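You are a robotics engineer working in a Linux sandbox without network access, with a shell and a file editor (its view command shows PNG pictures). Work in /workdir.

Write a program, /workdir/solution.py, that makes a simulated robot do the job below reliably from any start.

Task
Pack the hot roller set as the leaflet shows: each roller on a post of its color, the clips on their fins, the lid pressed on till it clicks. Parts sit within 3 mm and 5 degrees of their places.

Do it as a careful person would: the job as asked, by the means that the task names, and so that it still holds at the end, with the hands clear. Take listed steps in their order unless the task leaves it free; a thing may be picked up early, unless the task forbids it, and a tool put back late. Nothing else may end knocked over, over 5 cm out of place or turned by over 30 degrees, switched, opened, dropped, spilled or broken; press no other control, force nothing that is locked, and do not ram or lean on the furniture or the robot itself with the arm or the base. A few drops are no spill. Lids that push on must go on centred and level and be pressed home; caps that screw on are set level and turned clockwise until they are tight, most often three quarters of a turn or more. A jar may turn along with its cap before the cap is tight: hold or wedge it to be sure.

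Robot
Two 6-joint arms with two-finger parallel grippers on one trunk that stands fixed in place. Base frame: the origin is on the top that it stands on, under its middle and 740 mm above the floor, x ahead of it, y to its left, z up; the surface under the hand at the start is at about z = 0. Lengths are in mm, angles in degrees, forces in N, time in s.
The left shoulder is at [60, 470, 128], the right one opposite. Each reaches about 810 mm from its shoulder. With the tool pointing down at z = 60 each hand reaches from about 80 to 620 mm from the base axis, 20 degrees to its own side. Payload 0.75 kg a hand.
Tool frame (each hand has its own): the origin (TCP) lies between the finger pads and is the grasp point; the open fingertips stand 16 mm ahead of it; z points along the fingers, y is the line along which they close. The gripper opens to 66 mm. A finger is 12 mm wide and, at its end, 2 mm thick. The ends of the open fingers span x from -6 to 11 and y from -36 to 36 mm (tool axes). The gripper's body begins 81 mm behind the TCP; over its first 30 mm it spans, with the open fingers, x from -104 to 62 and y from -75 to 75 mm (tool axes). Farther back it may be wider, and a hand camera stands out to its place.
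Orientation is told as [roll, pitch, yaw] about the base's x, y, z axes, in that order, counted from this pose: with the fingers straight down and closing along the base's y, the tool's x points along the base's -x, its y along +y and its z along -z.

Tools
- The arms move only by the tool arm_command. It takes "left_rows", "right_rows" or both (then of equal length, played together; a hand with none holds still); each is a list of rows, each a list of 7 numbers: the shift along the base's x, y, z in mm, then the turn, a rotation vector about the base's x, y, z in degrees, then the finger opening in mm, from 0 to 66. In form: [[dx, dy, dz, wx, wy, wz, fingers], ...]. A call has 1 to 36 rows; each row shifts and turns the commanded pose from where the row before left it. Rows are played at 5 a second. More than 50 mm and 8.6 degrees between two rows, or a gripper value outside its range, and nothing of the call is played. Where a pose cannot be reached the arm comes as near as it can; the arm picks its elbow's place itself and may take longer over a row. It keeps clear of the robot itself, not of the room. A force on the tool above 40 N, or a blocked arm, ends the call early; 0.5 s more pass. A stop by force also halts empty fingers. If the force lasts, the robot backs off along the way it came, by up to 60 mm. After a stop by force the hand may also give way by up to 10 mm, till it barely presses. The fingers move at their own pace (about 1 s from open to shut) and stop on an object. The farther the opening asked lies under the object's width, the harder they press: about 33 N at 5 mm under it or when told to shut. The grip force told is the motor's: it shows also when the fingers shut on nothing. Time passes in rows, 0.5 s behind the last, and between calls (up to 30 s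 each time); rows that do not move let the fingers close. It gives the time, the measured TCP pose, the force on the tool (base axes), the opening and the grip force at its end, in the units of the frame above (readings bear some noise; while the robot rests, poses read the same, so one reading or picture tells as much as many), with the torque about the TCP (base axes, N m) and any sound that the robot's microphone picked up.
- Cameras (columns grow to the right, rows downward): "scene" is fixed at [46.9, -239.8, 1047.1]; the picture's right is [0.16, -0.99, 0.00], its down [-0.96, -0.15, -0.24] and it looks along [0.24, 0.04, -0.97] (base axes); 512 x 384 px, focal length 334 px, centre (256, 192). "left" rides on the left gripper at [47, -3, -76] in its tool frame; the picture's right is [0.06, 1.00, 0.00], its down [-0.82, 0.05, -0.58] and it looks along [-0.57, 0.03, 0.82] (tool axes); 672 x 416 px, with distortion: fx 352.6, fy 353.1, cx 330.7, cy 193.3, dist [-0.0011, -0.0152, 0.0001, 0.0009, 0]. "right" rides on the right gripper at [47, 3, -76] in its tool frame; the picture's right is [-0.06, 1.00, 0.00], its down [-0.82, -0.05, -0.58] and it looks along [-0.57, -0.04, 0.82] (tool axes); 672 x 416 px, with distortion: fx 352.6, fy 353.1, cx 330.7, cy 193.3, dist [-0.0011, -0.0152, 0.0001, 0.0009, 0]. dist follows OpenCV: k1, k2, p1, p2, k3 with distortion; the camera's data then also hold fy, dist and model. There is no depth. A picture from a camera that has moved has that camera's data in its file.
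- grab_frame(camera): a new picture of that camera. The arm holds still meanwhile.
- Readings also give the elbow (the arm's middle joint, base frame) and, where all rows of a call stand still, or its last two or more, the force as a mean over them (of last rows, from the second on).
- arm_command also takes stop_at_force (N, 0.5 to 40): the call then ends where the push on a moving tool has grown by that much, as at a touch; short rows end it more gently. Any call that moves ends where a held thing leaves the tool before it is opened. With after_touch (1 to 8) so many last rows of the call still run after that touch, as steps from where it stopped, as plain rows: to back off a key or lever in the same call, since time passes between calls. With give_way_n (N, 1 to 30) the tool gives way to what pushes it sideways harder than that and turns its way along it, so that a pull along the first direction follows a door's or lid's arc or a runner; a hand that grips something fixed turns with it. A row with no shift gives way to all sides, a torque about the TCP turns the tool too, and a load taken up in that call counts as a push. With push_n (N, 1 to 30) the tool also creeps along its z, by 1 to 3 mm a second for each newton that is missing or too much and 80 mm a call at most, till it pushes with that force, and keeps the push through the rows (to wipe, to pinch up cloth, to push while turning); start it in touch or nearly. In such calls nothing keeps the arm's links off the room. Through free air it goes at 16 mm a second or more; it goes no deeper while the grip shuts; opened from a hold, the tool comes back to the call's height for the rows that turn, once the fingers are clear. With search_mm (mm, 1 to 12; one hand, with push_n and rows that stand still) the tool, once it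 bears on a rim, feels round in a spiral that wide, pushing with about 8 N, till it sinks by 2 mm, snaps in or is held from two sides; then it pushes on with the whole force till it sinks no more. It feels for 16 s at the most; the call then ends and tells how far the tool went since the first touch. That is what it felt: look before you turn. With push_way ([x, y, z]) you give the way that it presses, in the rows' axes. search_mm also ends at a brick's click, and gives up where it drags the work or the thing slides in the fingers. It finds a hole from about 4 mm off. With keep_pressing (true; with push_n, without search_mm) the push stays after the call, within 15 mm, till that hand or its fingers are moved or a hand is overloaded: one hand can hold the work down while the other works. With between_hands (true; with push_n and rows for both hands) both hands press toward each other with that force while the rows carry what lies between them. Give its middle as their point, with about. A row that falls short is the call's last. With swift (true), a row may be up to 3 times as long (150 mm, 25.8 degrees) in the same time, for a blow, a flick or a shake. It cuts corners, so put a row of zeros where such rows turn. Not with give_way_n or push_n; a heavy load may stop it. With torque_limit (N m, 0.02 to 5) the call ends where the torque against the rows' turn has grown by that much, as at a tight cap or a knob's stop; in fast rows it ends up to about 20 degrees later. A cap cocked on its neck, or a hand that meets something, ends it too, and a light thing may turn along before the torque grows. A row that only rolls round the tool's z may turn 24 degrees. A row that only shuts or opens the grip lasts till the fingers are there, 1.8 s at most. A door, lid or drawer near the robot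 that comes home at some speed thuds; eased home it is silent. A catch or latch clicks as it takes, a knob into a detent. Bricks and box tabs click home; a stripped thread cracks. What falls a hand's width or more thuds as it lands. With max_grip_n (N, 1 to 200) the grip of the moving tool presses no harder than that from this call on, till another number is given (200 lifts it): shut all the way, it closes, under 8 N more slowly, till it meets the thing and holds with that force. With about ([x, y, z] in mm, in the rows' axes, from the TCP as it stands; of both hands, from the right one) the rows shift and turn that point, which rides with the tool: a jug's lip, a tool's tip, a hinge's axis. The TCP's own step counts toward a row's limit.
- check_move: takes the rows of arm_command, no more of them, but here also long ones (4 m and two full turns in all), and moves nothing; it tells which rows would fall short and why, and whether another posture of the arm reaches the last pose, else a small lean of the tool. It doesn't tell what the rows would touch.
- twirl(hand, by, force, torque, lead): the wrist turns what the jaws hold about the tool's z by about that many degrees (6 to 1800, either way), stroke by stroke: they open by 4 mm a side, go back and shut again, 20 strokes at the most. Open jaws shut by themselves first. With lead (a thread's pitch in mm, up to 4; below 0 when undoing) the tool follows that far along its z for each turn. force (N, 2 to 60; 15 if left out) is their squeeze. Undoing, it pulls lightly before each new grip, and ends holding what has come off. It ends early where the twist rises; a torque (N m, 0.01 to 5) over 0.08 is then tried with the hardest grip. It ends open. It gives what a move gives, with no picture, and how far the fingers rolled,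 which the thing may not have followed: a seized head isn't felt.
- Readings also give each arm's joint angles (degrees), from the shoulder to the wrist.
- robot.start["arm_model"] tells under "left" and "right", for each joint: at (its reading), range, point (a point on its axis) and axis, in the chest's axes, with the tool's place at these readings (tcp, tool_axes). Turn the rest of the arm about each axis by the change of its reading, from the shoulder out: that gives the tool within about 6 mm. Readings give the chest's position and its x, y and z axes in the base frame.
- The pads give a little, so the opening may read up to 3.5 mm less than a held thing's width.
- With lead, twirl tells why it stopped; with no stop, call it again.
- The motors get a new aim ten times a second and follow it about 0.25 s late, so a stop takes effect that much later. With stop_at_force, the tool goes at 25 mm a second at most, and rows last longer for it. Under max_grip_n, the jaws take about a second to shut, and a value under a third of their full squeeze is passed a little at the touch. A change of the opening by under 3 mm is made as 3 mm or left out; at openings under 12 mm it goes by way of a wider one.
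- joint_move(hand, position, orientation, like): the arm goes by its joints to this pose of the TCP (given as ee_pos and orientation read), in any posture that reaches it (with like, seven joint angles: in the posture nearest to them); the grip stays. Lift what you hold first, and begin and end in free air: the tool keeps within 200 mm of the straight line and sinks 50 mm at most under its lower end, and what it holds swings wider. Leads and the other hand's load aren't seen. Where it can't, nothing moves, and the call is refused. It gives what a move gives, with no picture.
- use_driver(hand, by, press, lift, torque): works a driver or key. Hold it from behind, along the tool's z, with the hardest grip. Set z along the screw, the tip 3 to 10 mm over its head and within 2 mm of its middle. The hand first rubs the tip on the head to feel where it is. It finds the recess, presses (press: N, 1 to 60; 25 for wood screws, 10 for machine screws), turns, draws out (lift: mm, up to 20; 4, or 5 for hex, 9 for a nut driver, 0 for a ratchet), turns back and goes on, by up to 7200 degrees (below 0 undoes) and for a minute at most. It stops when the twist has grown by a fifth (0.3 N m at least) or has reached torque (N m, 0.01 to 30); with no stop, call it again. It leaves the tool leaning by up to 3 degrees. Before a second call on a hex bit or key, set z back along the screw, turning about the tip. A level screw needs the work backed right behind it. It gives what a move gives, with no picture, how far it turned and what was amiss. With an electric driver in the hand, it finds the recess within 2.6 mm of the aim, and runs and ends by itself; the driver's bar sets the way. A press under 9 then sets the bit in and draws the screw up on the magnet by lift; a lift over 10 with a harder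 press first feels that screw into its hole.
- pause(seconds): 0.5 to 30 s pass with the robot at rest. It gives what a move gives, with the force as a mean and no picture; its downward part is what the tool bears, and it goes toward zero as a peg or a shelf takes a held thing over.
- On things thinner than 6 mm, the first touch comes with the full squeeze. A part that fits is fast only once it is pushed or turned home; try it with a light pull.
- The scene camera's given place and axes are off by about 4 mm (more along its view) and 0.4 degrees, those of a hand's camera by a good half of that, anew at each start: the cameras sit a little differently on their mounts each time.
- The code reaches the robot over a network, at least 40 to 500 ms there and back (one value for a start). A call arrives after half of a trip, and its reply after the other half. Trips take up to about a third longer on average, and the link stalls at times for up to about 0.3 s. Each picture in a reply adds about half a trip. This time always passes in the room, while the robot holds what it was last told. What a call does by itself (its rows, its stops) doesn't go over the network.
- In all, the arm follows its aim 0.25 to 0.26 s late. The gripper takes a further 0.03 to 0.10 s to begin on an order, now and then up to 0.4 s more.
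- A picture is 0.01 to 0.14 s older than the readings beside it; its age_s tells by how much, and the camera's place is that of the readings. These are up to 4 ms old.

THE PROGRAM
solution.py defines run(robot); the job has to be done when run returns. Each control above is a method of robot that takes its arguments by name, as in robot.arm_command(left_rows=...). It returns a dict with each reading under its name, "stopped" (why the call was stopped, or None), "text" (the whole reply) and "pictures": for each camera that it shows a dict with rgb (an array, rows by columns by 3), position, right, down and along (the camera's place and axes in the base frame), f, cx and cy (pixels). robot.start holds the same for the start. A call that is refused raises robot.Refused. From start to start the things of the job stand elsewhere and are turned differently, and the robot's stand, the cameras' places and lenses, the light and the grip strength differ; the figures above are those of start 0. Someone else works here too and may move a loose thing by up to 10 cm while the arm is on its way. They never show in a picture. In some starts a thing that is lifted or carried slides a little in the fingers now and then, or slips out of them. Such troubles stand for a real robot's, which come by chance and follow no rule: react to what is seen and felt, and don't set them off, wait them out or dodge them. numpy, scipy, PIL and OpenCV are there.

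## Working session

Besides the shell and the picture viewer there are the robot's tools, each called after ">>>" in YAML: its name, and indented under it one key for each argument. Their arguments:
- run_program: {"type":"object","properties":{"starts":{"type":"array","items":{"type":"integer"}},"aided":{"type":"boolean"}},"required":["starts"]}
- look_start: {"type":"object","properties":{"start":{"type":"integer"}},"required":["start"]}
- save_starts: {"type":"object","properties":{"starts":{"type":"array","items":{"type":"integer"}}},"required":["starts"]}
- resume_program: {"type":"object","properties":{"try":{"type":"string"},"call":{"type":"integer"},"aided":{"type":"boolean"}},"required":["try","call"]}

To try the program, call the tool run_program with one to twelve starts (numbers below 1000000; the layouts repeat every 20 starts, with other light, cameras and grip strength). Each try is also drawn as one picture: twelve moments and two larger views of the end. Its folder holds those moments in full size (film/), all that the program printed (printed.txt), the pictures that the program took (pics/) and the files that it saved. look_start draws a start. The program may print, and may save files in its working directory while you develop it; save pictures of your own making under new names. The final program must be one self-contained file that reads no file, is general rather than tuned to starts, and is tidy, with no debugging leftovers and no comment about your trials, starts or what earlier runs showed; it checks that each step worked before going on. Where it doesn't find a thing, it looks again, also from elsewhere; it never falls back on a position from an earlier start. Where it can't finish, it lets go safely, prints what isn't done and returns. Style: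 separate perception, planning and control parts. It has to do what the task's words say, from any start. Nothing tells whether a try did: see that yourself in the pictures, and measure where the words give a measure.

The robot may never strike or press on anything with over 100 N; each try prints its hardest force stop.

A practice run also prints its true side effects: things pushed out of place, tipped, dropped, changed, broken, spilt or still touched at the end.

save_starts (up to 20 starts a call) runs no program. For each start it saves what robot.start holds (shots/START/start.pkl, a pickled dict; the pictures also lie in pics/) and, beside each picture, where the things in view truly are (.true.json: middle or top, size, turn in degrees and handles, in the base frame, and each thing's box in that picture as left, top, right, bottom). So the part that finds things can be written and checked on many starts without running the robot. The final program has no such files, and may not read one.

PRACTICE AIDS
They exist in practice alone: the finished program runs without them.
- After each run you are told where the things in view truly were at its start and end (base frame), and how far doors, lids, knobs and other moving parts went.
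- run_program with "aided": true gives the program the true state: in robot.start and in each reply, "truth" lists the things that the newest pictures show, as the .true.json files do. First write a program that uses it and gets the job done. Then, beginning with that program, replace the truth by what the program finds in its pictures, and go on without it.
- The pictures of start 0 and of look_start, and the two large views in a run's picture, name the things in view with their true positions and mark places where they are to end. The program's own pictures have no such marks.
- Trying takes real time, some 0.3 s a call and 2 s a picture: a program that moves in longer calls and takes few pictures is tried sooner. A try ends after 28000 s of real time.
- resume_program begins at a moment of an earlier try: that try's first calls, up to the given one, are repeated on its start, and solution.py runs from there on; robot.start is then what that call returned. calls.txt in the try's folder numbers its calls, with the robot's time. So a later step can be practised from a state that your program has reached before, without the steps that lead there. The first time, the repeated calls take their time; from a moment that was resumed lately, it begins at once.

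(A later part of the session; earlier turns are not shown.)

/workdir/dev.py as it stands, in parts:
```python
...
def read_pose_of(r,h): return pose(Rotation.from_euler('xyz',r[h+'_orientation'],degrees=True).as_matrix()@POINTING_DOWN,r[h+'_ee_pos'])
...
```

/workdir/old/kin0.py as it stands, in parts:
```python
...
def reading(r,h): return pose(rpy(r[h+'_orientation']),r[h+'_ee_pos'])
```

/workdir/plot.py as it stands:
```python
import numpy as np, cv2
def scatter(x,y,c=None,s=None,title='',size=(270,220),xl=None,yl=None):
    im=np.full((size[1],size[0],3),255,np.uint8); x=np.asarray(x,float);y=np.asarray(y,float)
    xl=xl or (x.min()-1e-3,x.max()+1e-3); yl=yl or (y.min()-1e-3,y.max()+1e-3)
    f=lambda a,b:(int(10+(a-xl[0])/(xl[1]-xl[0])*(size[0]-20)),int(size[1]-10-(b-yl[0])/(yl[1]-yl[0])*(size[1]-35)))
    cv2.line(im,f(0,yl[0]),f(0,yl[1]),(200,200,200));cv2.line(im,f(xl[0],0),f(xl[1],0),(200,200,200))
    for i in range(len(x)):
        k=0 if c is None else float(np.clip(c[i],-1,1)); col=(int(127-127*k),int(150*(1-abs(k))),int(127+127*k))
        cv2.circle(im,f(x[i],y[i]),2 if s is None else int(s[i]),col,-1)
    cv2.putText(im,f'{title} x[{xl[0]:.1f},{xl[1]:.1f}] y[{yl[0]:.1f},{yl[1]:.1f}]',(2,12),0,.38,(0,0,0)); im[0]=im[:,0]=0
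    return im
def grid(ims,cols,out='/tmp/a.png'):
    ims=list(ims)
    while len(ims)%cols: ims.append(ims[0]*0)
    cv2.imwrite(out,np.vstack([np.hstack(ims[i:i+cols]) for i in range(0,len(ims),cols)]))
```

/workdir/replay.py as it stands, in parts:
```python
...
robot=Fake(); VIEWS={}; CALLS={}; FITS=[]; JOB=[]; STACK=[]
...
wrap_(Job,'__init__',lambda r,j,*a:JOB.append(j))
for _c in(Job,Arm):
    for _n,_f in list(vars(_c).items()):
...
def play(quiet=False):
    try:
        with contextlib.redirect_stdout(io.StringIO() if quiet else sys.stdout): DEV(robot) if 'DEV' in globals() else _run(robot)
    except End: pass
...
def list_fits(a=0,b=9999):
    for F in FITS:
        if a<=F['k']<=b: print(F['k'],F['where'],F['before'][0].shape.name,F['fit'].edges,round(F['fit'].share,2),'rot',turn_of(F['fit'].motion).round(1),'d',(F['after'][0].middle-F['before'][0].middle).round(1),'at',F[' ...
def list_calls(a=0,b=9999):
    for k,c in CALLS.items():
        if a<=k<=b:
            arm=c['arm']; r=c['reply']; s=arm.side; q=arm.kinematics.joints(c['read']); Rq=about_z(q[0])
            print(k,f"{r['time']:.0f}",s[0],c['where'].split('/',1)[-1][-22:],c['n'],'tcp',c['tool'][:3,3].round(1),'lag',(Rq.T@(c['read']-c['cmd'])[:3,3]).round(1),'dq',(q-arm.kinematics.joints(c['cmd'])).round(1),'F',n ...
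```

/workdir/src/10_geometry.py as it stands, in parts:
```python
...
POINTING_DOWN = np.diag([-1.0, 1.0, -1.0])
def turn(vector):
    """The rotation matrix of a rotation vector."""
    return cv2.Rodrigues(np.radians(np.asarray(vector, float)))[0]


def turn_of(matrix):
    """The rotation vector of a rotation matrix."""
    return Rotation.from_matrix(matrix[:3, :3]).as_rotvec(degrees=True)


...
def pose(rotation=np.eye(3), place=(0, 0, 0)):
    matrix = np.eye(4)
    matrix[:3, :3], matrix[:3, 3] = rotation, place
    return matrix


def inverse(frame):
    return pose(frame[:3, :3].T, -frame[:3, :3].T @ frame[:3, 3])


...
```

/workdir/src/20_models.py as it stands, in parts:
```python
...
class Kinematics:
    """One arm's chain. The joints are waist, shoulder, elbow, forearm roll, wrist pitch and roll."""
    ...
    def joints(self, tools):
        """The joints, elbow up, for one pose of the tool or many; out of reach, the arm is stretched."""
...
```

>>> run_program:
  starts: [101,102,105,108]

```text
start 101: the program ran to its end; ended at 630 s after 370 calls; force stops 0; side effects: none; picture: runs/009_start101/film.png
truly, at the start (base frame, mm): large hot roller middle [460.0, -163.0, 41.0], turned -84.0 degrees; large hot roller middle [372.0, -293.0, 41.0], turned 81.0 degrees; large hot roller middle [315.0, -281.0, 41.0], turned -102.0 degrees; medium hot roller middle [425.0, -324.0, 42.0], turned -142.0 degrees; medium hot roller middle [287.0, -331.0, 42.0], turned 176.0 degrees; medium hot roller middle [492.0, -230.0, 41.0], turned -109.0 degrees; small hot roller middle [411.0, -374.0, 42.0], turned 156.0 degrees; small hot roller middle [218.0, -324.0, 42.0], turned 91.0 degrees; small hot roller middle [383.0,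 -183.0, 41.0], turned -58.0 degrees; roller clip middle [226.0, 83.0, 28.0], turned -7.0 degrees; roller clip middle [495.0, -300.0, 28.0], turned -155.0 degrees; roller case lid middle [375.0, 229.0, 59.0], turned 18.0 degrees; hot roller case middle [358.0, -30.0, 52.0], turned -90.0 degrees; roller board middle [358.0, -30.0, 5.0], turned -90.0 degrees; hot roller leaflet middle [643.0, -20.0, 133.0], turned -91.0 degrees; blue guest towel middle [349.0, -552.0, 22.0], its own corners [[425.0, -649.0, 3.0], [329.0, -586.0, 3.0], [217.0, -589.0, 35.0], [402.0, -404.0, 13.0]], 30% lying open
truly, at the end (base frame, mm): large hot roller middle [388.0, 48.0, 83.0], turned -66.0 degrees; large hot roller middle [368.0, -294.0, 41.0], turned 81.0 degrees; large hot roller middle [311.0, -281.0, 41.0], turned -102.0 degrees; medium hot roller middle [421.0, -325.0, 41.0], turned -142.0 degrees; medium hot roller middle [283.0, -331.0, 41.0], turned 175.0 degrees; medium hot roller middle [488.0, -232.0, 41.0], turned -109.0 degrees; small hot roller middle [165.0, 95.0, 32.0], turned 97.0 degrees; small hot roller middle [213.0, -324.0, 41.0], turned 90.0 degrees; small hot roller middle [380.0, -184.0, 41.0], turned -59.0 degrees; roller clip middle [224.0, 83.0, 28.0], turned -7.0 degrees; roller clip middle [346.0, -91.0, 70.0], turned 91.0 degrees; roller clip middle [491.0, -301.0, 28.0], turned -155.0 degrees; roller case lid middle [345.0, -22.0, 94.0], turned -88.0 degrees; blue guest towel middle [348.0, -551.0, 22.0], its own corners [[425.0, -649.0, 3.0], [329.0, -586.0, 3.0], [216.0, -589.0, 34.0], [399.0, -403.0, 12.0]], 30% lying open; lavender guest soap middle [417.0, 430.0, 19.0], turned -86.0 degrees; bamboo drain grid middle [450.0, 528.0, 19.0],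 turned -2.0 degrees
pink roller 1: the pink roller does not go home
pink roller 1: the pink roller does not go home
pink roller 1: the pink roller does not go home
pink roller 1: the pink roller does not go home
pink roller 1: the pink roller does not go home
pink roller 1: the pink roller does not go home
pink roller 1: the pink roller does not go home
pink roller 1: the pink roller does not go home
lid 152 0.76 [-2.2 -6.7 88.5] [-2.8  0.1 -0.6]
lid 141 0.8 [-1.6  1.2 24.7] [0.2 1.4 0.6]
lid 151 0.93 [-3.  -2.   6.4] [-0.5  1.  -0.6]
lid 154 0.95 [-2.5 -1.9  5.5] [-0.5  0.3 -0.6]
5 None None
lid 141 0.88 [-1.5 -2.3 -1.1] [-0.9  0.8 -0.6]
12 None None
lid 149 0.94 [-1.4 -2.5 -1.3] [-1.2  0.9 -0.5]
20 snap None
lid 143 0.9 [-1.5 -2.7 -2. ] [-1.1  1.6 -0.5]
30 None None
lid 144 0.93 [-1.4 -3.2 -2.1] [-1.1  1.6 -0.5]
calls 370 t 629.6 cpu 76

start 102: the program ran to its end; ended at 294 s after 174 calls; force stops 0; side effects: none; picture: runs/009_start102/film.png
truly, at the start (base frame, mm): large hot roller middle [374.0, -213.0, 41.0], turned 2.0 degrees; large hot roller middle [422.0, -157.0, 41.0], turned -12.0 degrees; large hot roller middle [318.0, -259.0, 42.0], turned 155.0 degrees; medium hot roller middle [449.0, -272.0, 42.0], turned -166.0 degrees; medium hot roller middle [408.0, -100.0, 41.0], turned -20.0 degrees; medium hot roller middle [476.0, -159.0, 41.0], turned -42.0 degrees; small hot roller middle [374.0, -273.0, 42.0], turned 57.0 degrees; small hot roller middle [502.0, -240.0, 41.0], turned -18.0 degrees; small hot roller middle [313.0, -208.0, 41.0], turned 20.0 degrees; roller clip middle [295.0, -105.0, 28.0], turned -126.0 degrees; roller clip middle [135.0, -123.0, 19.0], turned 174.0 degrees; roller clip middle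 [253.0, -223.0, 28.0], turned -84.0 degrees; roller case lid middle [338.0, 348.0, 59.0], turned -94.0 degrees; hot roller case middle [358.0, 70.0, 52.0], turned -90.0 degrees; roller board middle [358.0, 70.0, 5.0], turned -90.0 degrees; hot roller leaflet middle [641.0, 22.0, 133.0], turned -90.0 degrees
truly, at the end (base frame, mm): large hot roller middle [402.0, 141.0, 83.0], turned 98.0 degrees; large hot roller middle [422.0, -157.0, 41.0], turned -12.0 degrees; large hot roller middle [318.0, -259.0, 42.0], turned 155.0 degrees; medium hot roller middle [449.0, -272.0, 42.0], turned -166.0 degrees; medium hot roller middle [408.0, -100.0, 41.0], turned -20.0 degrees; medium hot roller middle [476.0, -159.0, 41.0], turned -42.0 degrees; small hot roller middle [374.0, -273.0, 42.0], turned 57.0 degrees; small hot roller middle [309.0, 141.0, 83.0], turned 37.0 degrees; small hot roller middle [313.0, -208.0, 41.0], turned 20.0 degrees; roller clip middle [295.0, -105.0, 28.0], turned -126.0 degrees; roller clip middle [360.0, 2.0, 70.0], turned 90.0 degrees; roller clip middle [253.0, -223.0, 28.0], turned -84.0 degrees; roller case lid middle [358.0, 70.0, 94.0], turned -90.0 degrees; blue guest towel middle [348.0, -452.0, 22.0], its own corners [[424.0, -550.0, 3.0], [329.0, -487.0, 3.0], [216.0, -489.0, 34.0], [401.0, -304.0, 13.0]], 30% lying open; lavender guest soap middle [417.0, 530.0, 19.0], turned -86.0 degrees; lavender guest soap middle [483.0, 530.0, 19.0], turned -93.0 degrees
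teal roller 1 does not sit right
lid 157 0.7 [-1.  -2.8 63. ] [1.7 2.7 0.2]
lid 178 0.87 [ 0.2  1.5 30.6] [ 0.4 -0.8  0.2]
lid 183 0.92 [-0.8 -3.5 20.5] [-2.9 -0.4 -0.7]
lid 169 0.87 [-0.8  1.  19.4] [-1.5 -0.1 -0.2]
5 None None
lid 175 0.9 [ 2.4 -1.6 14.3] [-2.6  0.4 -0.5]
12 None None
lid 165 0.86 [ 1.2 -0.2  5.5] [0.1 1.5 0.4]
20 None None
lid 164 0.86 [ 1.3 -0.1  5.1] [0.2 1.5 0.4]
30 None None
lid 167 0.88 [ 1.5 -0.7  5.1] [-0.   1.6  0.4]
calls 174 t 294.3 cpu 27

start 105: the program ran to its end; ended at 247 s after 155 calls; force stops 0; side effects: none; picture: runs/009_start105/film.png
truly, at the start (base frame, mm): large hot roller middle [464.0, -113.0, 41.0], turned -42.0 degrees; large hot roller middle [373.0, -252.0, 42.0], turned -91.0 degrees; large hot roller middle [393.0, -164.0, 42.0], turned -94.0 degrees; medium hot roller middle [496.0, -252.0, 42.0], turned 64.0 degrees; medium hot roller middle [424.0, -243.0, 42.0], turned 179.0 degrees; medium hot roller middle [405.0, -331.0, 42.0], turned 86.0 degrees; small hot roller middle [361.0, -325.0, 42.0], turned 44.0 degrees; small hot roller middle [470.0, -198.0, 42.0], turned 168.0 degrees; small hot roller middle [314.0, -206.0, 42.0], turned 139.0 degrees; roller clip middle [112.0, -164.0, 19.0], turned 66.0 degrees; roller clip middle [231.0, -195.0, 29.0], turned 37.0 degrees; roller clip middle [290.0, -319.0, 29.0], turned -107.0 degrees; roller case lid middle [352.0, 303.0, 59.0], turned -128.0 degrees; hot roller case middle [358.0, 20.0, 53.0], turned -90.0 degrees; roller board middle [358.0, 20.0, 5.0], turned -90.0 degrees; blue guest towel middle [348.0, -502.0, 22.0], its own corners [[424.0, -600.0, 3.0], [329.0, -537.0, 3.0], [217.0, -539.0, 35.0], [402.0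, -355.0, 13.0]], 30% lying open
truly, at the end (base frame, mm): large hot roller middle [464.0, -113.0, 41.0], turned -42.0 degrees; large hot roller middle [373.0, -252.0, 41.0], turned -91.0 degrees; large hot roller middle [402.0, 91.0, 83.0], turned -82.0 degrees; medium hot roller middle [496.0, -252.0, 41.0], turned 63.0 degrees; medium hot roller middle [424.0, -243.0, 41.0], turned 179.0 degrees; medium hot roller middle [404.0, -331.0, 42.0], turned 86.0 degrees; small hot roller middle [360.0, -325.0, 42.0], turned 44.0 degrees; small hot roller middle [308.0, 90.0, 83.0], turned -155.0 degrees; small hot roller middle [314.0, -206.0, 41.0], turned 139.0 degrees; roller clip middle [112.0, -164.0, 19.0], turned 66.0 degrees; roller clip middle [231.0, -195.0, 28.0], turned 37.0 degrees; roller clip middle [357.0, -49.0, 70.0], turned -90.0 degrees; roller case lid middle [358.0, 20.0, 94.0], turned 90.0 degrees; blue guest towel middle [348.0, -502.0, 22.0], its own corners [[424.0, -600.0, 3.0], [329.0, -537.0, 3.0], [217.0, -539.0, 35.0], [401.0, -354.0, 13.0]], 30% lying open; lavender guest soap middle [417.0, 480.0, 19.0], turned -86.0 degrees; bamboo drain grid middle [450.0, 578.0, 19.0], turned -2.0 degrees
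lid 143 0.73 [-2.5 -1.1 64.2] [1.4 3.6 0.1]
lid 149 0.87 [-0.2  1.7 29.5] [-0.8 -1.3 -0.2]
lid 142 0.85 [-0.7 -0.7 18.8] [-0.5 -0.4  0.1]
lid 95 0.54 [6.1 1.  8.8] [-0.3 -2.  -4.3]
5 snap None
lid 106 0.75 [ 1.3 -1.2 -3.5] [-1.3  1.2 -2. ]
12 None None
lid 125 0.75 [-0.3 -2.3 -2.3] [-1.3  1.5 -1.5]
20 None None
lid 142 0.86 [-0.6 -2.5 -2. ] [-0.9  1.4 -0.3]
30 None None
lid 131 0.79 [-0.3 -3.  -2.1] [-1.   1.4 -0.6]
calls 155 t 247.1 cpu 22

start 108: the program ran to its end; ended at 306 s after 199 calls; force stops 0; side effects: none; picture: runs/009_start108/film.png
truly, at the start (base frame, mm): large hot roller middle [493.0, 8.0, 41.0], turned -1.0 degrees; large hot roller middle [368.0, -213.0, 42.0], turned -98.0 degrees; large hot roller middle [367.0, -67.0, 41.0], turned -27.0 degrees; medium hot roller middle [463.0, -109.0, 41.0], turned -90.0 degrees; medium hot roller middle [363.0, -123.0, 41.0], turned 138.0 degrees; medium hot roller middle [308.0, -119.0, 41.0], turned -19.0 degrees; small hot roller middle [479.0, -167.0, 42.0], turned 109.0 degrees; small hot roller middle [487.0, -113.0, 42.0], turned -133.0 degrees; small hot roller middle [433.0, -206.0, 42.0], turned -29.0 degrees; roller clip middle [111.0, -36.0, 19.0], turned 114.0 degrees; roller clip middle [236.0, -36.0, 28.0], turned 45.0 degrees; roller clip middle [252.0, -211.0, 29.0], turned -74.0 degrees; roller case lid middle [323.0, 415.0, 59.0], turned -78.0 degrees; hot roller case middle [358.0, 120.0, 52.0], turned -90.0 degrees; roller board middle [358.0, 120.0, 5.0], turned -90.0 degrees; hot roller leaflet middle [638.0, 65.0, 133.0], turned -88.0 degrees
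truly, at the end (base frame, mm): large hot roller middle [493.0, 8.0, 41.0], turned -1.0 degrees; large hot roller middle [368.0, -213.0, 42.0], turned -98.0 degrees; large hot roller middle [403.0, 190.0, 83.0], turned -14.0 degrees; medium hot roller middle [463.0, -109.0, 42.0], turned -90.0 degrees; medium hot roller middle [363.0, -123.0, 42.0], turned 138.0 degrees; medium hot roller middle [308.0, -119.0, 42.0], turned -19.0 degrees; small hot roller middle [479.0, -167.0, 42.0], turned 109.0 degrees; small hot roller middle [487.0, -113.0, 42.0], turned -133.0 degrees; small hot roller middle [308.0, 190.0, 83.0], turned 58.0 degrees; roller clip middle [111.0, -36.0, 19.0], turned 114.0 degrees; roller clip middle [360.0, 51.0, 70.0], turned 90.0 degrees; roller clip middle [252.0, -211.0, 29.0], turned -74.0 degrees; roller case lid middle [359.0, 118.0, 102.0], turned -88.0 degrees; blue guest towel middle [348.0, -402.0, 22.0], its own corners [[424.0, -500.0, 3.0], [329.0, -437.0, 3.0], [216.0, -439.0, 34.0], [402.0, -255.0, 12.0]], 30% lying open; lavender guest soap middle [417.0, 580.0, 19.0], turned -86.0 degrees; lavender guest soap middle [483.0, 580.0, 19.0], turned -93.0 degrees
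pink roller 1: the pink roller does not go home
lid 162 0.71 [ 0.9 -3.9 87.3] [-1.5 -0.9  0.2]
lid 147 0.77 [-1.7 -0.2 30.1] [-0.5  1.4 -0.2]
lid 103 0.61 [5.2 0.6 8.6] [ 0.1 -2.3 -2.9]
lid 108 0.66 [0.5 2.3 8.4] [ 0.2 -0.8  0.1]
5 None None
lid 110 0.7 [2.8 0.4 3.6] [ 0.9 -1.2  1.2]
12 None None
lid 113 0.69 [ 2.5 -0.9  4.8] [-0.1 -1.3  0.5]
20 None None
lid 115 0.72 [ 3.1 -0.1  3.5] [ 0.7 -1.1  1.1]
30 None None
lid 105 0.68 [ 2.9 -0.8  4.1] [ 0.3 -1.2  0.7]
calls 199 t 305.9 cpu 42
```

```bash
cd /workdir && sed -i "s/for _c in(Job,Arm):/for _c in(Job,Arm,Scene):/" replay.py && cat > /tmp/r7.py <<'E'
import sys
RUN=sys.argv[1]; UPTO=int(sys.argv[3])
exec(open('/workdir/replay.py').read())
play(True)
a=int(sys.argv[2])
print('case',JOB[0].scene.case.pose[:3,3])
list_calls(a,UPTO); 
if len(sys.argv)>4: list_fits(a,UPTO)
E
python3 /tmp/r7.py 009_start101 40 90 f | grep -v 'travel\|inspect' | cut -c1-230
```

```text
case [358.83 -21.15  50.96]
41 60 r go 4 tcp [ 462.6 -159.4  118.9] lag [-7.  -0.3 -2.2] dq [-0.3 -0.8  1.5  1.  -0.2 -1.1] F [-2 -1  0] w 53.8  
42 61 r sink/close_in 3 tcp [ 468.8 -154.9  107. ] lag [-6.3 -0.9 -1.4] dq [-0.5 -0.8  1.2  1.8  0.  -2. ] F [-2 -2 -1] w 53.8  
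43 62 r sink/close_in 4 tcp [ 471.6 -153.    84.2] lag [-2.  -1.7  3.5] dq [-0.7 -0.7  0.4  2.2  0.1 -2.4] F [0 0 1] w 53.8  
44 64 r sink/close_in 3 tcp [ 467.5 -154.6   68.9] lag [-2.  -1.5  3.2] dq [-0.5 -0.7  0.3  1.6  0.2 -1.5] F [0 0 1] w 53.8  
45 65 r grip 2 tcp [ 467.5 -154.1   68.5] lag [-1.7 -1.1  2.8] dq [-0.5 -0.6  0.4  1.8 -0.1 -2.3] F [1 0 4] w 32.0  
48 70 r go 7 tcp [408.7  48.9 194.1] lag [-2.1 -2.6 -0.3] dq [-0.6 -0.4  0.6  1.   0.1 -0.8] F [ 0 -1  1] w 32.0 foot [407.6  45.3 137.8] 
49 71 r sink/close_in 3 tcp [407.2  53.  176. ] lag [-1.6 -1.8 -3.1] dq [-0.5 -0.   0.5  1.1  0.1 -1. ] F [1 2 1] w 32.0 foot [406.8  49.1 119.8] 
50 72 r sink/close_in 1 tcp [406.9  52.8 160.2] lag [ -1.6  -0.9 -12.6] dq [-0.4  0.5  1.1  0.9 -0.4 -0.6] F [2 3 1] w 32.0 foot [406.1  48.5 103.9] 
52 73 r sink/close_in 1 tcp [407.6  52.7 156.7] lag [ -0.8  -0.7 -16. ] dq [-0.3  1.3  0.3  0.8  0.2 -0.4] F [2 4 1] w 32.0 foot [407.1  48.7 100.2] 
53 74 r sink/close_in 1 tcp [406.6  52.6 148.3] lag [ -0.9   0.5 -24.3] dq [-0.2  2.   0.3  0.7  0.3 -0.5] F [4 5 2] w 32.0 foot [406.   48.3  91.9] 
54 78 r press 21 tcp [406.4  50.6 113.4] lag [ -2.9   0.3 -59.3] dq [-0.3  1.4  8.4  0.8 -7.8 -0.5] F [1 2 2] w 32.0 foot [406.   46.9  56.9] 
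55 96 r press 5 tcp [404.   50.9 109.4] lag [-0.7  2.5 -4. ] dq [ 1.  -2.3  6.  -2.9 -6.8  4.7] F [ 5 -9  6] w 30.8 foot [405.7  49.5  52.8] 
57 97 r release/grip 2 tcp [399.3  54.  104.1] lag [ 0.1  5.5 -5.2] dq [ 0.5  0.5  0.  -0.1 -0.1  0.2] F [ 4 -6  2] w 42.1 foot [397.8  47.3  48.6] 
58 99 r release/close_in 6 tcp [393.8  57.2 153.7] lag [ -0.2  11.8 -25.3] dq [1.  2.1 0.3 0.5 0.3 0.6] F [ 0 -4 -4] w 41.3  
65 109 r go 4 tcp [ 393.1 -354.7  115. ] lag [-18.7  20.9  -6.1] dq [ 2.8 -2.5  3.8  1.1 -0.3  1.3] F [-1 -1  0] w 37.8  
66 111 r sink/close_in 4 tcp [ 416.5 -369.3  102.5] lag [-21.6  19.6  -9.6] dq [ 2.4 -2.3  4.3  1.4 -0.4  0.7] F [-3  0  0] w 37.8  
67 112 r sink/close_in 3 tcp [ 423.2 -368.5   86.3] lag [-16.5  18.1  -3.1] dq [ 2.3 -2.3  3.3  1.1 -0.2  0.9] F [0 0 2] w 37.8  
68 113 r sink/close_in 3 tcp [ 418.  -367.4   69.9] lag [-16.1  19.1  -2.9] dq [ 2.5 -2.3  3.4  1.1 -0.6  1.1] F [1 1 2] w 37.8  
69 114 r grip 2 tcp [ 417.8 -367.3   69.3] lag [-16.3  19.3  -3.5] dq [ 2.6 -2.2  3.4  1.  -0.6  1.1] F [0 0 1] w 19.5  
72 120 r go 6 tcp [284.4  64.9 188.8] lag [ 4.8 25.9 -5.9] dq [ 2.3  1.8 -2.2  0.9  1.3  1.5] F [0 0 2] w 19.5 foot [282.6  61.5 132.2] 
73 121 r sink/close_in 4 tcp [307.   53.3 161.1] lag [  6.   27.  -23.4] dq [ 2.4  3.6 -2.2  1.2  1.4  1.3] F [1 5 2] w 19.5 foot [305.8  48.8 104.5] 
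74 122 r sink/close_in 2 tcp [307.2  50.7 153.5] lag [  5.9  26.8 -30.9] dq [ 2.4  4.2 -1.9  1.2  1.3  0.9] F [2 6 1] w 19.5 foot [306.7  46.9  96.9] 
76 123 r sink/close_in 1 tcp [307.6  50.3 153.6] lag [  4.6  25.7 -30.8] dq [ 2.2  3.4 -0.4  1.2  0.   0.5] F [2 5 1] w 19.5 foot [307.3  47.   98. ] 
77 124 r sink/close_in 1 tcp [307.8  49.5 156.8] lag [  3.   24.6 -27.7] dq [ 2.1  2.7  0.1  1.1 -0.1  0.6] F [-1 -1 -2] w 19.5 foot [307.2  46.  101.2] 
78 129 r press 21 tcp [306.4  49.3 140.6] lag [  2.2  26.  -44. ] dq [ 2.2  1.8  4.9  1.1 -5.1  1.2] F [0 0 3] w 19.5 foot [306.1  46.8  85. ] 
79 148 r press 5 tcp [303.7  47.4 110.2] lag [ -2.8   2.3 -30.5] dq [  0.7  -1.6   9.3  -2.  -10.5   3.2] F [ -2 -12  10] w 19.5 foot [305.1  47.1  54.5] 
81 151 r close_in 7 tcp [299.3  50.9 163. ] lag [  1.2   5.4 -30.9] dq [ 0.4  2.5  1.1  0.5 -0.8  0.1] F [-1 -1 -2] w 19.5 foot [298.2  46.1 107.5] 
84 155 r set_down/sink/close_in 5 tcp [166.4 -72.3 139.6] lag [ 3.2  7.2 -9.7] dq [ 1.   1.7 -0.3  0.  -0.4  0.8] F [0 1 2] w 19.5 foot [167.1 -74.3  80.8] 
85 156 r set_down/sink/close_in 5 tcp [167.7 -71.7  91.1] lag [ 2.9  7.3 -7.3] dq [ 1.1  1.4 -0.3 -0.1 -0.5  0.6] F [0 1 2] w 19.5 foot [168.3 -74.9  32.4] 
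87 158 r set_down/sink/close_in 3 tcp [167.5 -70.7  70.3] lag [ 2.8  7.6 -6.2] dq [ 1.   1.3 -0.6  0.1 -0.2  0.4] F [0 2 1] w 19.5 foot [167.8 -74.6  11.8] 
88 159 r set_down/sink/close_in 2 tcp [168.1 -69.9  60.8] lag [ 4.2  7.7 -2. ] dq [ 1.1  0.9 -0.7  0.  -0.1  0.8] F [-1 -3 17] w 19.5 foot [168.5 -73.1   2.2] 
89 160 r set_down/release/grip 2 tcp [168.  -71.3  55.1] lag [ 2.7  7.5 -7.6] dq [ 1.   1.5 -0.6  0.2 -0.3  0.5] F [0 1 1] w 42.5 foot [168.1 -75.2  -3.4] 
90 162 r _down/release/close_in 6 tcp [168.6 -74.5 108. ] lag [ -0.4   6.1 -24.4] dq [ 0.8  3.3  0.3  0.2 -0.5  0.2] F [ 0  0 -2] w 42.5  
47 insert/measure_load teal roller 186 0.66 rot [ 1.   0.7 -0.7] d [-0.5 -2.9  1.5] at [342.8 -74.8 166.1]
47 insert/measure_load teal roller 242 0.86 rot [ 1.3  0.6 -0.9] d [ 0.9 -0.3 -0.1] at [343.1 -74.1 166.4]
47 insert/locate_case case 257 0.96 rot [-0.   0.  -0.1] d [-0.5 -0.2 -0.4] at [362.7 -22.2  52.1]
51 insert/measure_load teal roller 253 0.87 rot [ 0.1  0.2 -0.1] d [-0.   0.3 -0.3] at [406.5  49.1 135.2]
51 insert/measure_load teal roller 251 0.86 rot [-0.   0.3 -0.2] d [-0.1  0.2 -0.3] at [406.5  49.  135.2]
56 insert/measure_load teal roller 164 0.59 rot [-0.2  0.3 -0. ] d [-1.3 -2.   1.3] at [403.3  46.2  85.9]
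56 insert/measure_load teal roller 210 0.79 rot [-0.  0. -0.] d [-0.6 -0.9  0.4] at [402.4  44.8  85.6]
60 insert/check/locate_case case 518 0.8 rot [-0.   0.   1.3] d [-4.7 -0.2 -0.1] at [358.  -22.4  52.3]
60 insert/check/seat_fault teal roller 164 0.85 rot [ 0.3 -0.1 -0. ] d [-0.1 -0.2  1.3] at [400.8  49.   84. ]
60 insert/check/seat_fault teal roller 168 0.87 rot [ 0.4 -0.2 -0. ] d [-0.2 -0.3 -2.4] at [400.7  48.9  84.3]
60 insert/check/seat_fault teal roller 74 0.38 rot [-0.3  0.3  0.1] d [-0.3 -0.4 -3.2] at [400.6  48.8  88.5]
71 insert/measure_load pink roller 166 0.7 rot [ 0.3  0.4 -0.2] d [ 0.3 -1.9  1.7] at [238.6 -24.1 173. ]
71 insert/measure_load pink roller 178 0.72 rot [-0.3  0.7 -0.3] d [ 0.7 -0.9  0.5] at [238.2 -24.8 174.2]
71 insert/locate_case case 392 0.93 rot [ 0.   0.1 -0.1] d [ 0.9  1.3 -1.1] at [358.8 -21.2  51.4]
75 insert/measure_load pink roller 148 0.69 rot [ 0.2 -0.1  0. ] d [ 0.1  0.1 -0. ] at [307.2  46.9 128.8]
75 insert/measure_load pink roller 171 0.77 rot [-0.1  0.   0.1] d [-0.4 -0.6  1. ] at [307.   46.6 129.8]
80 insert/measure_load pink roller 124 0.46 rot [-0.5 -0.2  0.1] d [-0.9 -1.5  1.4] at [303.   43.6  87.6]
80 insert/measure_load pink roller 182 0.79 rot [ 1.1 -0.9  0.2] d [ 0.4  0.6 -0. ] at [303.7  44.4  86.2]
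83 free_hand/set_down/measure_load pink roller 127 0.52 rot [ 0.3 -0.2  0.1] d [ 0.7  2.3 -4.8] at [163.7 -68.  144.6]
83 free_hand/set_down/measure_load pink roller 213 0.85 rot [-0.3 -0.1  0.1] d [-0.3 -1.6  1.2] at [163.3 -69.5 146.2]
86 free_hand/set_down/measure_load pink roller 197 0.79 rot [-0.1 -0.1  0.1] d [ 0.  -0.2  0.1] at [168.2 -75.7  63.9]
86 free_hand/set_down/measure_load pink roller 195 0.78 rot [-0.2 -0.1  0.2] d [ 0.  -0.2  0.1] at [168.2 -75.7  63.9]
```

```bash
cd /workdir && cat > /tmp/j1.py <<'E'
exec(open('/workdir/dev.py').read())
import os
def calls(run):
    st,log=pickle.load(open(f'/workdir/runs/{run}/log.pkl','rb')); out=[]
    for h in('left','right'):
        K=Kinematics(st['arm_model'][h],np.array(st['chest position'])); cmd=read_pose_of(st,h); q0=K.joints(cmd); path=[q0]; rows_=[]
        for n,a,r in log:
            if n!='arm_command' or h+'_rows' not in a: continue
            if len(a)>1 or r['stopped']: break
            path=[K.joints(cmd)]
            for row in a[h+'_rows']:
                cmd=pose(turn(row[3:6])@cmd[:3,:3],cmd[:3,3]+row[:3]); path.append(K.joints(cmd))
            q=K.joints(read_pose_of(r,h)); rows_.append((np.array(path),q,r[h+'_ft_force'],a[h+'_rows'][-1][6]))
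        out.append((h,K,rows_))
    return out
def simulate(rows,j,b,G):
    s=0; pred=[]; q=None
    for path,qq,_,_ in rows:
        for k in range(1,len(path)): s=np.clip(s-(path[k,j]-path[k-1,j]),-b,b)
        pred.append(s)
    return np.array(pred)
if __name__=='__main__':
  for run in ['007_start1','007_start2','007_start5','008_start1','008_start5','009_start101','009_start102','009_start105','009_start108']:
    for h,K,rows in calls(run):
        if len(rows)<12: continue
        rows=rows[1:]; Q=np.array([r[1] for r in rows]); L=Q-np.array([r[0][-1] for r in rows]); txt=''
        q=np.radians(Q); G={1:np.c_[np.sin(q[:,1]),np.sin(q[:,1]+q[:,2])],2:np.c_[np.sin(q[:,1]+q[:,2])],4:np.c_[np.sin(q[:,1]+q[:,2]+q[:,4])]}
        for j in range(6):
            best=None
            for b in np.arange(.02,2.5,.04):
                y=L[:,j]-simulate(rows,j,b,None); A=np.c_[np.ones(len(y)),G.get(j,np.zeros((len(y),0)))]; c=np.linalg.lstsq(A,y,rcond=None)[0]; e=(y-A@c).std()
                if best is None or e<best[0]: best=(e,b,np.mean(y))
            txt+=f' | b{best[1]:.2f} m{best[2]:5.2f} e{best[0]:.2f}'
        print(run[4:].ljust(8),h[0],str(len(rows)).rjust(3),txt)
E
python3 /tmp/j1.py; python3 - <<'E'
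import pickle
st,log=pickle.load(open('/workdir/runs/009_start101/log.pkl','rb'))
for k in (54,55): print(log[k-1][1].keys(), log[k-1][2]['text'][:1500],'\n')
E
```

```text
start1   r  99  | b0.38 m-0.76 e0.33 | b0.78 m 0.02 e0.27 | b0.66 m-0.72 e0.27 | b0.02 m 0.84 e0.25 | b0.02 m 0.68 e0.29 | b0.02 m-0.99 e0.44
start2   l  28  | b0.02 m 0.50 e0.24 | b0.90 m-0.04 e0.22 | b0.34 m 0.03 e0.68 | b0.02 m-1.25 e0.39 | b0.02 m 0.71 e0.62 | b0.18 m 0.94 e0.47
start2   r  66  | b0.18 m-0.22 e0.19 | b1.18 m 0.11 e0.33 | b0.62 m 0.48 e0.53 | b0.10 m 0.92 e0.58 | b0.26 m 0.24 e0.44 | b0.22 m-0.63 e0.71
start5   r  24  | b0.14 m-0.26 e0.18 | b1.02 m 0.24 e0.43 | b0.34 m 0.90 e0.88 | b0.02 m 0.78 e0.47 | b0.62 m-0.58 e0.64 | b0.02 m-0.68 e0.57
start1   r 113  | b0.14 m-0.27 e0.09 | b1.14 m 0.67 e0.27 | b0.38 m 0.33 e0.44 | b0.18 m 0.84 e0.17 | b0.30 m-0.01 e0.30 | b0.10 m-0.45 e0.20
start5   r 113  | b0.10 m-0.16 e0.14 | b1.18 m 0.50 e0.24 | b0.42 m 0.91 e0.46 | b0.22 m 0.51 e0.17 | b0.18 m-0.45 e0.33 | b0.10 m-0.27 e0.22
start101 l  21  | b0.02 m 0.43 e0.24 | b1.22 m 0.23 e0.36 | b0.18 m-0.05 e0.86 | b0.10 m-1.14 e0.45 | b0.02 m 0.78 e0.61 | b0.34 m 0.71 e0.62
start101 r  23  | b0.18 m-0.27 e0.22 | b1.14 m 0.25 e0.34 | b0.94 m 0.97 e0.57 | b0.26 m 0.78 e0.51 | b0.26 m-0.05 e0.34 | b0.34 m-0.55 e0.75
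start102 l  21  | b0.06 m 0.65 e0.26 | b1.22 m 0.53 e0.20 | b0.46 m-0.53 e0.45 | b0.22 m-1.47 e0.56 | b0.10 m 1.36 e0.50 | b0.50 m 1.29 e0.64
start102 r  38  | b0.18 m-0.49 e0.16 | b1.22 m 0.33 e0.32 | b0.74 m 0.38 e0.49 | b0.22 m 1.29 e0.81 | b0.22 m 0.29 e0.42 | b0.26 m-1.15 e1.02
start105 l  23  | b0.26 m 0.29 e0.48 | b1.22 m 0.80 e0.69 | b0.38 m-0.75 e0.78 | b0.02 m-0.80 e0.82 | b0.02 m 1.35 e0.67 | b0.38 m 0.52 e0.81
start105 r  23  | b0.10 m-0.26 e0.23 | b1.06 m 0.26 e0.41 | b0.50 m 0.42 e0.57 | b0.02 m 1.05 e0.81 | b0.18 m 0.05 e0.36 | b0.02 m-0.91 e0.92
start108 l  20  | b0.06 m 0.57 e0.24 | b1.22 m 0.50 e0.37 | b0.26 m-0.05 e0.66 | b0.02 m-1.42 e0.54 | b0.22 m 0.55 e0.64 | b0.46 m 1.15 e0.64
start108 r  27  | b0.14 m-0.58 e0.22 | b1.38 m 0.26 e0.37 | b0.82 m-0.33 e0.77 | b0.14 m 1.22 e0.32 | b0.18 m 1.19 e0.55 | b0.30 m-0.66 e0.54
dict_keys(['right_rows', 'push_n', 'push_way']) time: 78.3
left_ee_pos: [300.0, 463.6, 269.1]
left_orientation: [-2.2, 0.4, 2.4]
left_ft_force: [1.0, -0.5, 0.1]
left_mean force: [0.93, 0.04, 0.28]
left_moment: [-0.01, 0.04, 0.0]
left_width: 65.9
left_grasp_force: 0.1
left_joint angles: [-0.3, -21.8, 0.0, 104.2, 2.3, 98.0, 2.3]
left_elbow: [4.0, 470.0, 428.9]
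right_ee_pos: [406.6, 40.0, 106.4]
right_orientation: [-5.9, -23.8, 67.2]
right_ft_force: [1.4, 2.3, 1.5]
right_mean force: [1.76, 3.1, 2.83]
right_moment: [-0.04, 0.05, -0.03]
right_width: 32.0
right_grasp_force: 26.0
right_joint angles: [56.3, 39.3, 0.0, 57.3, -1.7, 59.0, -9.2]
right_elbow: [191.2, -274.1, 323.0]
right joints allow a turn about the tool's z of: [180.0, -160.0]
chest position: [0.0, -0.0, 128.0]
chest axes: [[1.0, 0.0, 0.0], [0.0, 1.0, 0.0], [0.0, 0.0, 1.0]] 

dict_keys(['right_rows', 'push_n', 'push_way', 'search_mm']) time: 95.9
left_ee_pos: [299.8, 463.8, 269.7]
left_orientation: [-2.2, 0.2, 2.4]
left_ft_force: [0.2, -0.6, 0.5]
left_mean force: [0.72, -0.06, 0.22]
left_moment: [0.03, 0.02, 0.0]
left_width: 65.9
left_grasp_force: 0.0
left_joint angles: [-0.4, -22.0, 0.0, 104.2, 2.3, 98.0, 2.3]
left_elbow: [3.0, 470.1, 428.8]
right_ee_pos: [404.1, 40.8, 102.4]
right_orientation: [-7.4, -27.0, 65.4]
right_ft_force: [4.8, -8.6, 5.9]
right_mean force: [1.19, -1.81, 8.22]
right_moment: [0.01, 0.01, 0.03]
right_width: 30.8
right_grasp_force: 25.7
right_joint angles: [57.2, 37.0, 0.0, 63.2, -4.7, 52.3, -4.4]
right_elbow: [182.9, -277.9, 332.1]
right joints allow a turn about the tool's z of: [180.0, -170.0]
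the right tool went since the first touch: [-2.6, 0.8, -1.1]
chest position: [0.0, -0.0, 128.0]
chest axes: [[1.0, 0.0, 0.0001], [0.0, 1.0, 0.0], [-0.0001, 0.0, 1.0]] 
```

```bash
cd /workdir && cat > /tmp/j2.py <<'E'
exec(open('/workdir/dev.py').read())
def load(run,h):
    st,log=pickle.load(open(f'/workdir/runs/{run}/log.pkl','rb'))
    K=Kinematics(st['arm_model'][h],np.array(st['chest position'])); r0=read_pose_of(st,h); cmd=pose(POINTING_DOWN,r0[:3,3]); P=[cmd]; ends=[]; Q=[]; last=None
    for n,a,r in log:
        if n!='arm_command' or h+'_rows' not in a: continue
        if len(a)>1 or r['stopped']: break
        for row in a[h+'_rows']: cmd=pose(turn(row[3:6])@cmd[:3,:3],cmd[:3,3]+row[:3]); P.append(cmd)
        if abs(r[h+'_ft_force'][2])<7: ends.append(len(P)-1); Q.append(K.joints(read_pose_of(r,h)))
    return K,np.array(P),ends,np.array(Q),r0
def play(c,b):
    s=0;o=[0]
    for d in np.diff(c): s=min(max(s-d,-b),b); o.append(s)
    return np.array(o)
def model(K,P,ends,Q,x):
    P=P.copy(); P[:,:3,3]+=x[:3]; P[:,:3,:3]=P[:,:3,:3]@turn(x[13:16]); C=K.joints(P); L=Q-C[ends]; q=np.radians(Q)
    S=np.column_stack([play(C[:,j],x[3+j])[ends] for j in range(6)])
    S[:,1]+=x[9]*np.sin(q[:,1])+x[10]*np.sin(q[:,1]+q[:,2]); S[:,2]+=x[11]*np.sin(q[:,1]+q[:,2]); S[:,4]+=x[12]*np.sin(q[:,1]+q[:,2]+q[:,4])
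    return L-S,L,C
if __name__=='__main__':
  for run in ['007_start1','007_start2','008_start1','008_start5','009_start101','009_start102','009_start105','009_start108']:
    for h in('left','right'):
        K,P,ends,Q,r0=load(run,h)
        if len(ends)<15: continue
        s=least_squares(lambda x:model(K,P,ends,Q,x)[0].ravel(),np.r_[0,0,0,.2,1.1,.5,.2,.2,.2,0,0,0,0,0,0,0],loss='soft_l1',f_scale=.2,diff_step=None)
        print(run[4:].ljust(8),h[0],len(ends),'off',s.x[:3].round(1),s.x[13:].round(1),'b',s.x[3:9],'sag',s.x[9:13],'e',model(K,P,ends,Q,s.x)[0].std(0))
E
python3 /tmp/j2.py
```

```text
start1   r 100 off [-0.2 -0.6  0.8] [-0.3  1.1 -0.4] b [ 0.26  0.69  0.87  0.09 -0.   -0.05] sag [ 0.58 -0.18 -0.27 -0.22] e [0.23 0.3  0.36 0.24 0.33 0.27]
start2   l 29 off [-1.1  1.7  9.5] [ 0.4 -0.3  0.1] b [ 0.16  0.93  0.29 -0.03  0.17  0.13] sag [0.92 0.64 0.19 0.45] e [0.11 0.15 0.25 0.15 0.22 0.17]
start2   r 64 off [-2.3 -0.3  6.6] [-0.3 -0.2 -0. ] b [0.2  1.02 0.54 0.12 0.37 0.19] sag [0.96 0.76 0.24 0.45] e [0.14 0.26 0.34 0.2  0.24 0.29]
start1   r 114 off [-0.2  0.3  6.9] [-0.2 -0.4 -0.1] b [0.13 1.08 0.37 0.17 0.27 0.12] sag [1.25 0.58 0.52 0.4 ] e [0.08 0.25 0.39 0.16 0.26 0.16]
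start5   r 114 off [-0.4 -0.3  7.8] [-0.2 -0.8 -0.1] b [0.1  1.12 0.48 0.18 0.21 0.12] sag [0.85 1.04 0.52 0.62] e [0.13 0.26 0.41 0.15 0.29 0.21]
start101 l 22 off [0.4 1.7 9.5] [ 0.5 -0.3 -0.1] b [-0.18  1.08  0.46  0.06  0.29  0.19] sag [1.56 0.35 0.41 0.46] e [0.2  0.24 0.39 0.15 0.3  0.24]
start101 r 24 off [-1.7 -0.3  4.1] [-0.3 -0.2 -0.1] b [0.31 1.01 0.84 0.22 0.31 0.32] sag [ 0.57  0.69  0.72 -0.1 ] e [0.18 0.36 0.32 0.29 0.28 0.39]
start102 l 22 off [-1.   1.2  8.5] [ 0.4 -0.3  0.1] b [0.19 0.91 0.49 0.22 0.16 0.25] sag [0.64 0.9  0.05 1.6 ] e [0.09 0.21 0.22 0.19 0.19 0.25]
start102 r 38 off [-1.  -1.   7.1] [-0.5 -0.4 -0.1] b [0.26 1.   0.56 0.15 0.31 0.27] sag [1.22 0.8  0.29 0.22] e [0.13 0.29 0.24 0.24 0.22 0.24]
start105 l 23 off [-2.1  1.2  7.8] [0.5 0.3 0.1] b [ 0.15  1.08  0.49 -0.04  0.2   0.14] sag [1.65 0.94 0.06 0.59] e [0.2  0.45 0.23 0.32 0.23 0.37]
start105 r 24 off [-0.3 -0.4  4.8] [-0.3 -0.1 -0.1] b [ 0.11  1.01  0.38 -0.04  0.2   0.09] sag [1.08 0.57 0.2  0.54] e [0.23 0.37 0.33 0.16 0.19 0.24]
start108 l 21 off [-0.1  0.7  7.2] [ 0.4 -0.3 -0.2] b [0.12 0.96 0.47 0.08 0.33 0.06] sag [ 0.61  0.8   0.51 -0.38] e [0.12 0.35 0.33 0.19 0.28 0.26]
start108 r 27 off [-2.7 -0.7 11. ] [-0.9 -0.4  0. ] b [ 0.27  1.11  0.51 -0.38  0.37  0.33] sag [1.19 0.83 0.17 0.57] e [0.16 0.19 0.29 0.2  0.23 0.16]
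```

```bash
cd /workdir
cat > /tmp/dump.py <<'E'
import sys,pickle
RUN=sys.argv[1]
exec(open('/workdir/replay.py').read())
play(True)
def vd(v):
    c=[c for c in CALLS if c<v.k and CALLS[c]['arm'] is v.arm]
    return dict(k=v.k,rgb=v.rgb,camera=v.camera,matrix=v.matrix,distortion=v.distortion,tool=v.tool,width=CALLS[max(c)]['reply'][v.arm.side+'_width'],side=v.arm.side,hidden=v.hidden,where=v.where)
V={k:vd(v) for k,v in VIEWS.items()}
L=[dict(k=F['k'],where=F['where'],name=F['before'][0].shape.name,before=F['before'][0].pose,after=F['after'][0].pose,others=[(t.shape.name,t.pose) for t in F['others'] if t.shape.name not in('hand','fingers')],views=[v.k for v in F['views']],share=F['fit'].share,edges=F['fit'].edges) for F in FITS]
pickle.dump((V,L,JOB[0].scene.case.pose),open(f'/tmp/d_{RUN}.pkl','wb'))
print(RUN,[(i+1,r['heard']) for i,(n,a,r) in enumerate(robot.log) if 'heard' in r],len(robot.log))
E
(python3 /tmp/dump.py 009_start101; python3 /tmp/dump.py 009_start105)& (python3 /tmp/dump.py 009_start102; python3 /tmp/dump.py 009_start108); wait
cat > /tmp/r8.py <<'E'
exec(open('/workdir/dev.py').read())
for n in(101,102,105,108):
    V,L,case=pickle.load(open(f'/tmp/d_009_start{n}.pkl','rb'))
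    print(n,'inspect z',[(l['name'][:2],round(l['after'][2,3],1),round(l['share'],2)) for l in L if 'refine' in l['where'] and len(l['views'])==2][:8])
    S={}
    for l in L:
        if 'locate_case' in l['where']: c=l['after']
        if 'seat_fault' in l['where'] and (l['k'] not in S or l['edges']>S[l['k']][0]): S[l['k']]=(l['edges'],l['name'],(inverse(c)@l['after'])[:3,3].round(1),round(l['share'],2))
    print('  seat',*S.values())
    prev=None
    for l in L:
        if l['name']=='lid' and l['where']=='close_lid':
            print('  lid',l['k'],'chg',(l['after']-l['before'])[:3,3].round(1),turn_of(l['after']@inverse(l['before'])).round(1),end=';')
    print()
E
python3 /tmp/r8.py | sed 's/array//g; s/np.float64//g'
```

```text
009_start102 [(168, 'snap')] 174
009_start108 [] 199
009_start101 [(358, 'snap')] 370
009_start105 [(137, 'snap')] 155
101 inspect z [('te', (11.2), 0.77), ('te', (10.4), 0.8), ('pi', (9.5), 0.95), ('pi', (11.0), 0.89), ('pi', (1.1), 0.89), ('pi', (2.5), 0.82), ('pi', (1.1), 0.92), ('pi', (3.8), 0.89)]
  seat (168, 'teal roller', ([44.9, 70.2,  1.6]), 0.87) (85, 'clip', ([  0.1, -70.5,   0.6]), 0.98)
  lid 340 chg [-2.1 -4.7  1.1] [-2.4  0.1 -0.6];  lid 344 chg [ 0.   2.1 -1.4] [-0.1  1.3  0.3];  lid 348 chg [-0.8 -0.5 -0.3] [-0.6  0.7 -0.2];  lid 351 chg [ 0.2 -1.  -0.5] [-0.6 -0.1 -0.1];  lid 354 chg [-0.7 -0.1 -0.4] [-0.   1.  -0.4];  lid 357 chg [-1.4  1.7  0.2] [0.8 0.7 0.1];  lid 360 chg [-2.5  3.2  0.6] [ 1.6  1.5 -0.3];  lid 363 chg [-1.   3.7  2.4] [ 1.6  0.6 -0.3];
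102 inspect z [('te', (10.6), 0.78), ('te', (12.7), 0.8), ('te', (1.8), 0.89), ('te', (-0.6), 0.61), ('pi', (9.7), 0.91), ('pi', (11.5), 0.68), ('cl', (-0.2), 0.94), ('cl', (-1.5), 0.94)]
  seat (159, 'teal roller', ([44.3, 71. ,  3.2]), 0.95) (122, 'pink roller', ([-50.1,  70.1,   1.4]), 0.91) (91, 'clip', ([  0.9, -70.5,   1.1]), 0.94)
  lid 144 chg [-2.8 -1.6 -4.8] [0.2 1.9 0.2];  lid 148 chg [0.2 1.5 0.7] [ 0.7 -0.4  0.4];  lid 152 chg [-1.7 -2.7  0.5] [-2.2  0.  -0.6];  lid 155 chg [-0.5  0.   0.2] [-0.3  0.3 -0.2];  lid 158 chg [-0.1 -0.9 -1.7] [-0.7  0.9 -0.5];  lid 161 chg [-1.1  3.7 -1.5] [3.2 1.4 0.9];  lid 164 chg [-1.   1.1  0.1] [ 0.8  0.5 -0.1];  lid 167 chg [-1.6  1.9  0.3] [ 0.8  0.9 -0.2];
105 inspect z [('te', (10.3), 0.9), ('te', (7.3), 0.78), ('pi', (8.8), 0.95), ('pi', (7.1), 0.88), ('cl', (8.9), 0.99), ('cl', (8.8), 0.92), ('li', (7.6), 0.78)]
  seat (160, 'teal roller', ([44.8, 70.3,  1.7]), 0.86) (118, 'pink roller', ([-50.3,  70.1,   1.3]), 0.89) (85, 'clip', ([ -0.4, -70.8,   0.7]), 0.92)
  lid 125 chg [-2.4  0.4  0.2] [-0.2  2.3  0. ];  lid 129 chg [ 0.9  0.1 -0.4] [-0.7 -0.8 -0. ];  lid 133 chg [ 1.1  0.6 -0.9] [ 0.2 -0.   0.1];  lid 136 chg [ 6.2  2.2 -1.8] [-0.1 -2.1 -4.4];  lid 139 chg [-5.9 -0.4  0.2] [-0.2  3.3  1.9];  lid 142 chg [-2.1 -0.6  1.5] [0.2 0.4 0.5];  lid 145 chg [-0.9  1.2  0.4] [1.2 0.4 1.2];  lid 148 chg [-1.   2.5  0.8] [ 1.2  0.7 -0.5];
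108 inspect z [('te', (10.7), 0.93), ('te', (9.2), 0.83), ('pi', (9.3), 0.92), ('pi', (11.7), 0.87), ('pi', (0.9), 0.91), ('pi', (-0.2), 0.71), ('pi', (10.4), 0.92), ('pi', (12.8), 0.96)]
  seat (144, 'teal roller', ([44.5, 70.6,  2.2]), 0.85) (99, 'pink roller', ([-50.7,  70.7,   1.8]), 0.97) (91, 'clip', ([  1.1, -69.2,   1.3]), 0.99)
  lid 169 chg [-2.1 -2.4  1.5] [-1.5 -0.8 -0. ];  lid 173 chg [-1.5  0.2  0.5] [-0.6  1.3 -0.1];  lid 177 chg [ 6.6  0.8 -2.2] [-0.1 -2.5 -2.9];  lid 180 chg [ 0.9  1.1 -0.5] [ 0.1 -0.3  0.4];  lid 183 chg [ 1.3  0.4 -1.6] [ 1.1 -0.1  0.7];  lid 186 chg [-0.6 -0.7  1.4] [-0.6  0.2 -0.8];  lid 189 chg [-0.2  1.5 -1.2] [1.1 0.6 0.5];  lid 192 chg [-1.4  0.8  1. ] [ 0.5  0.7 -0.4];
```

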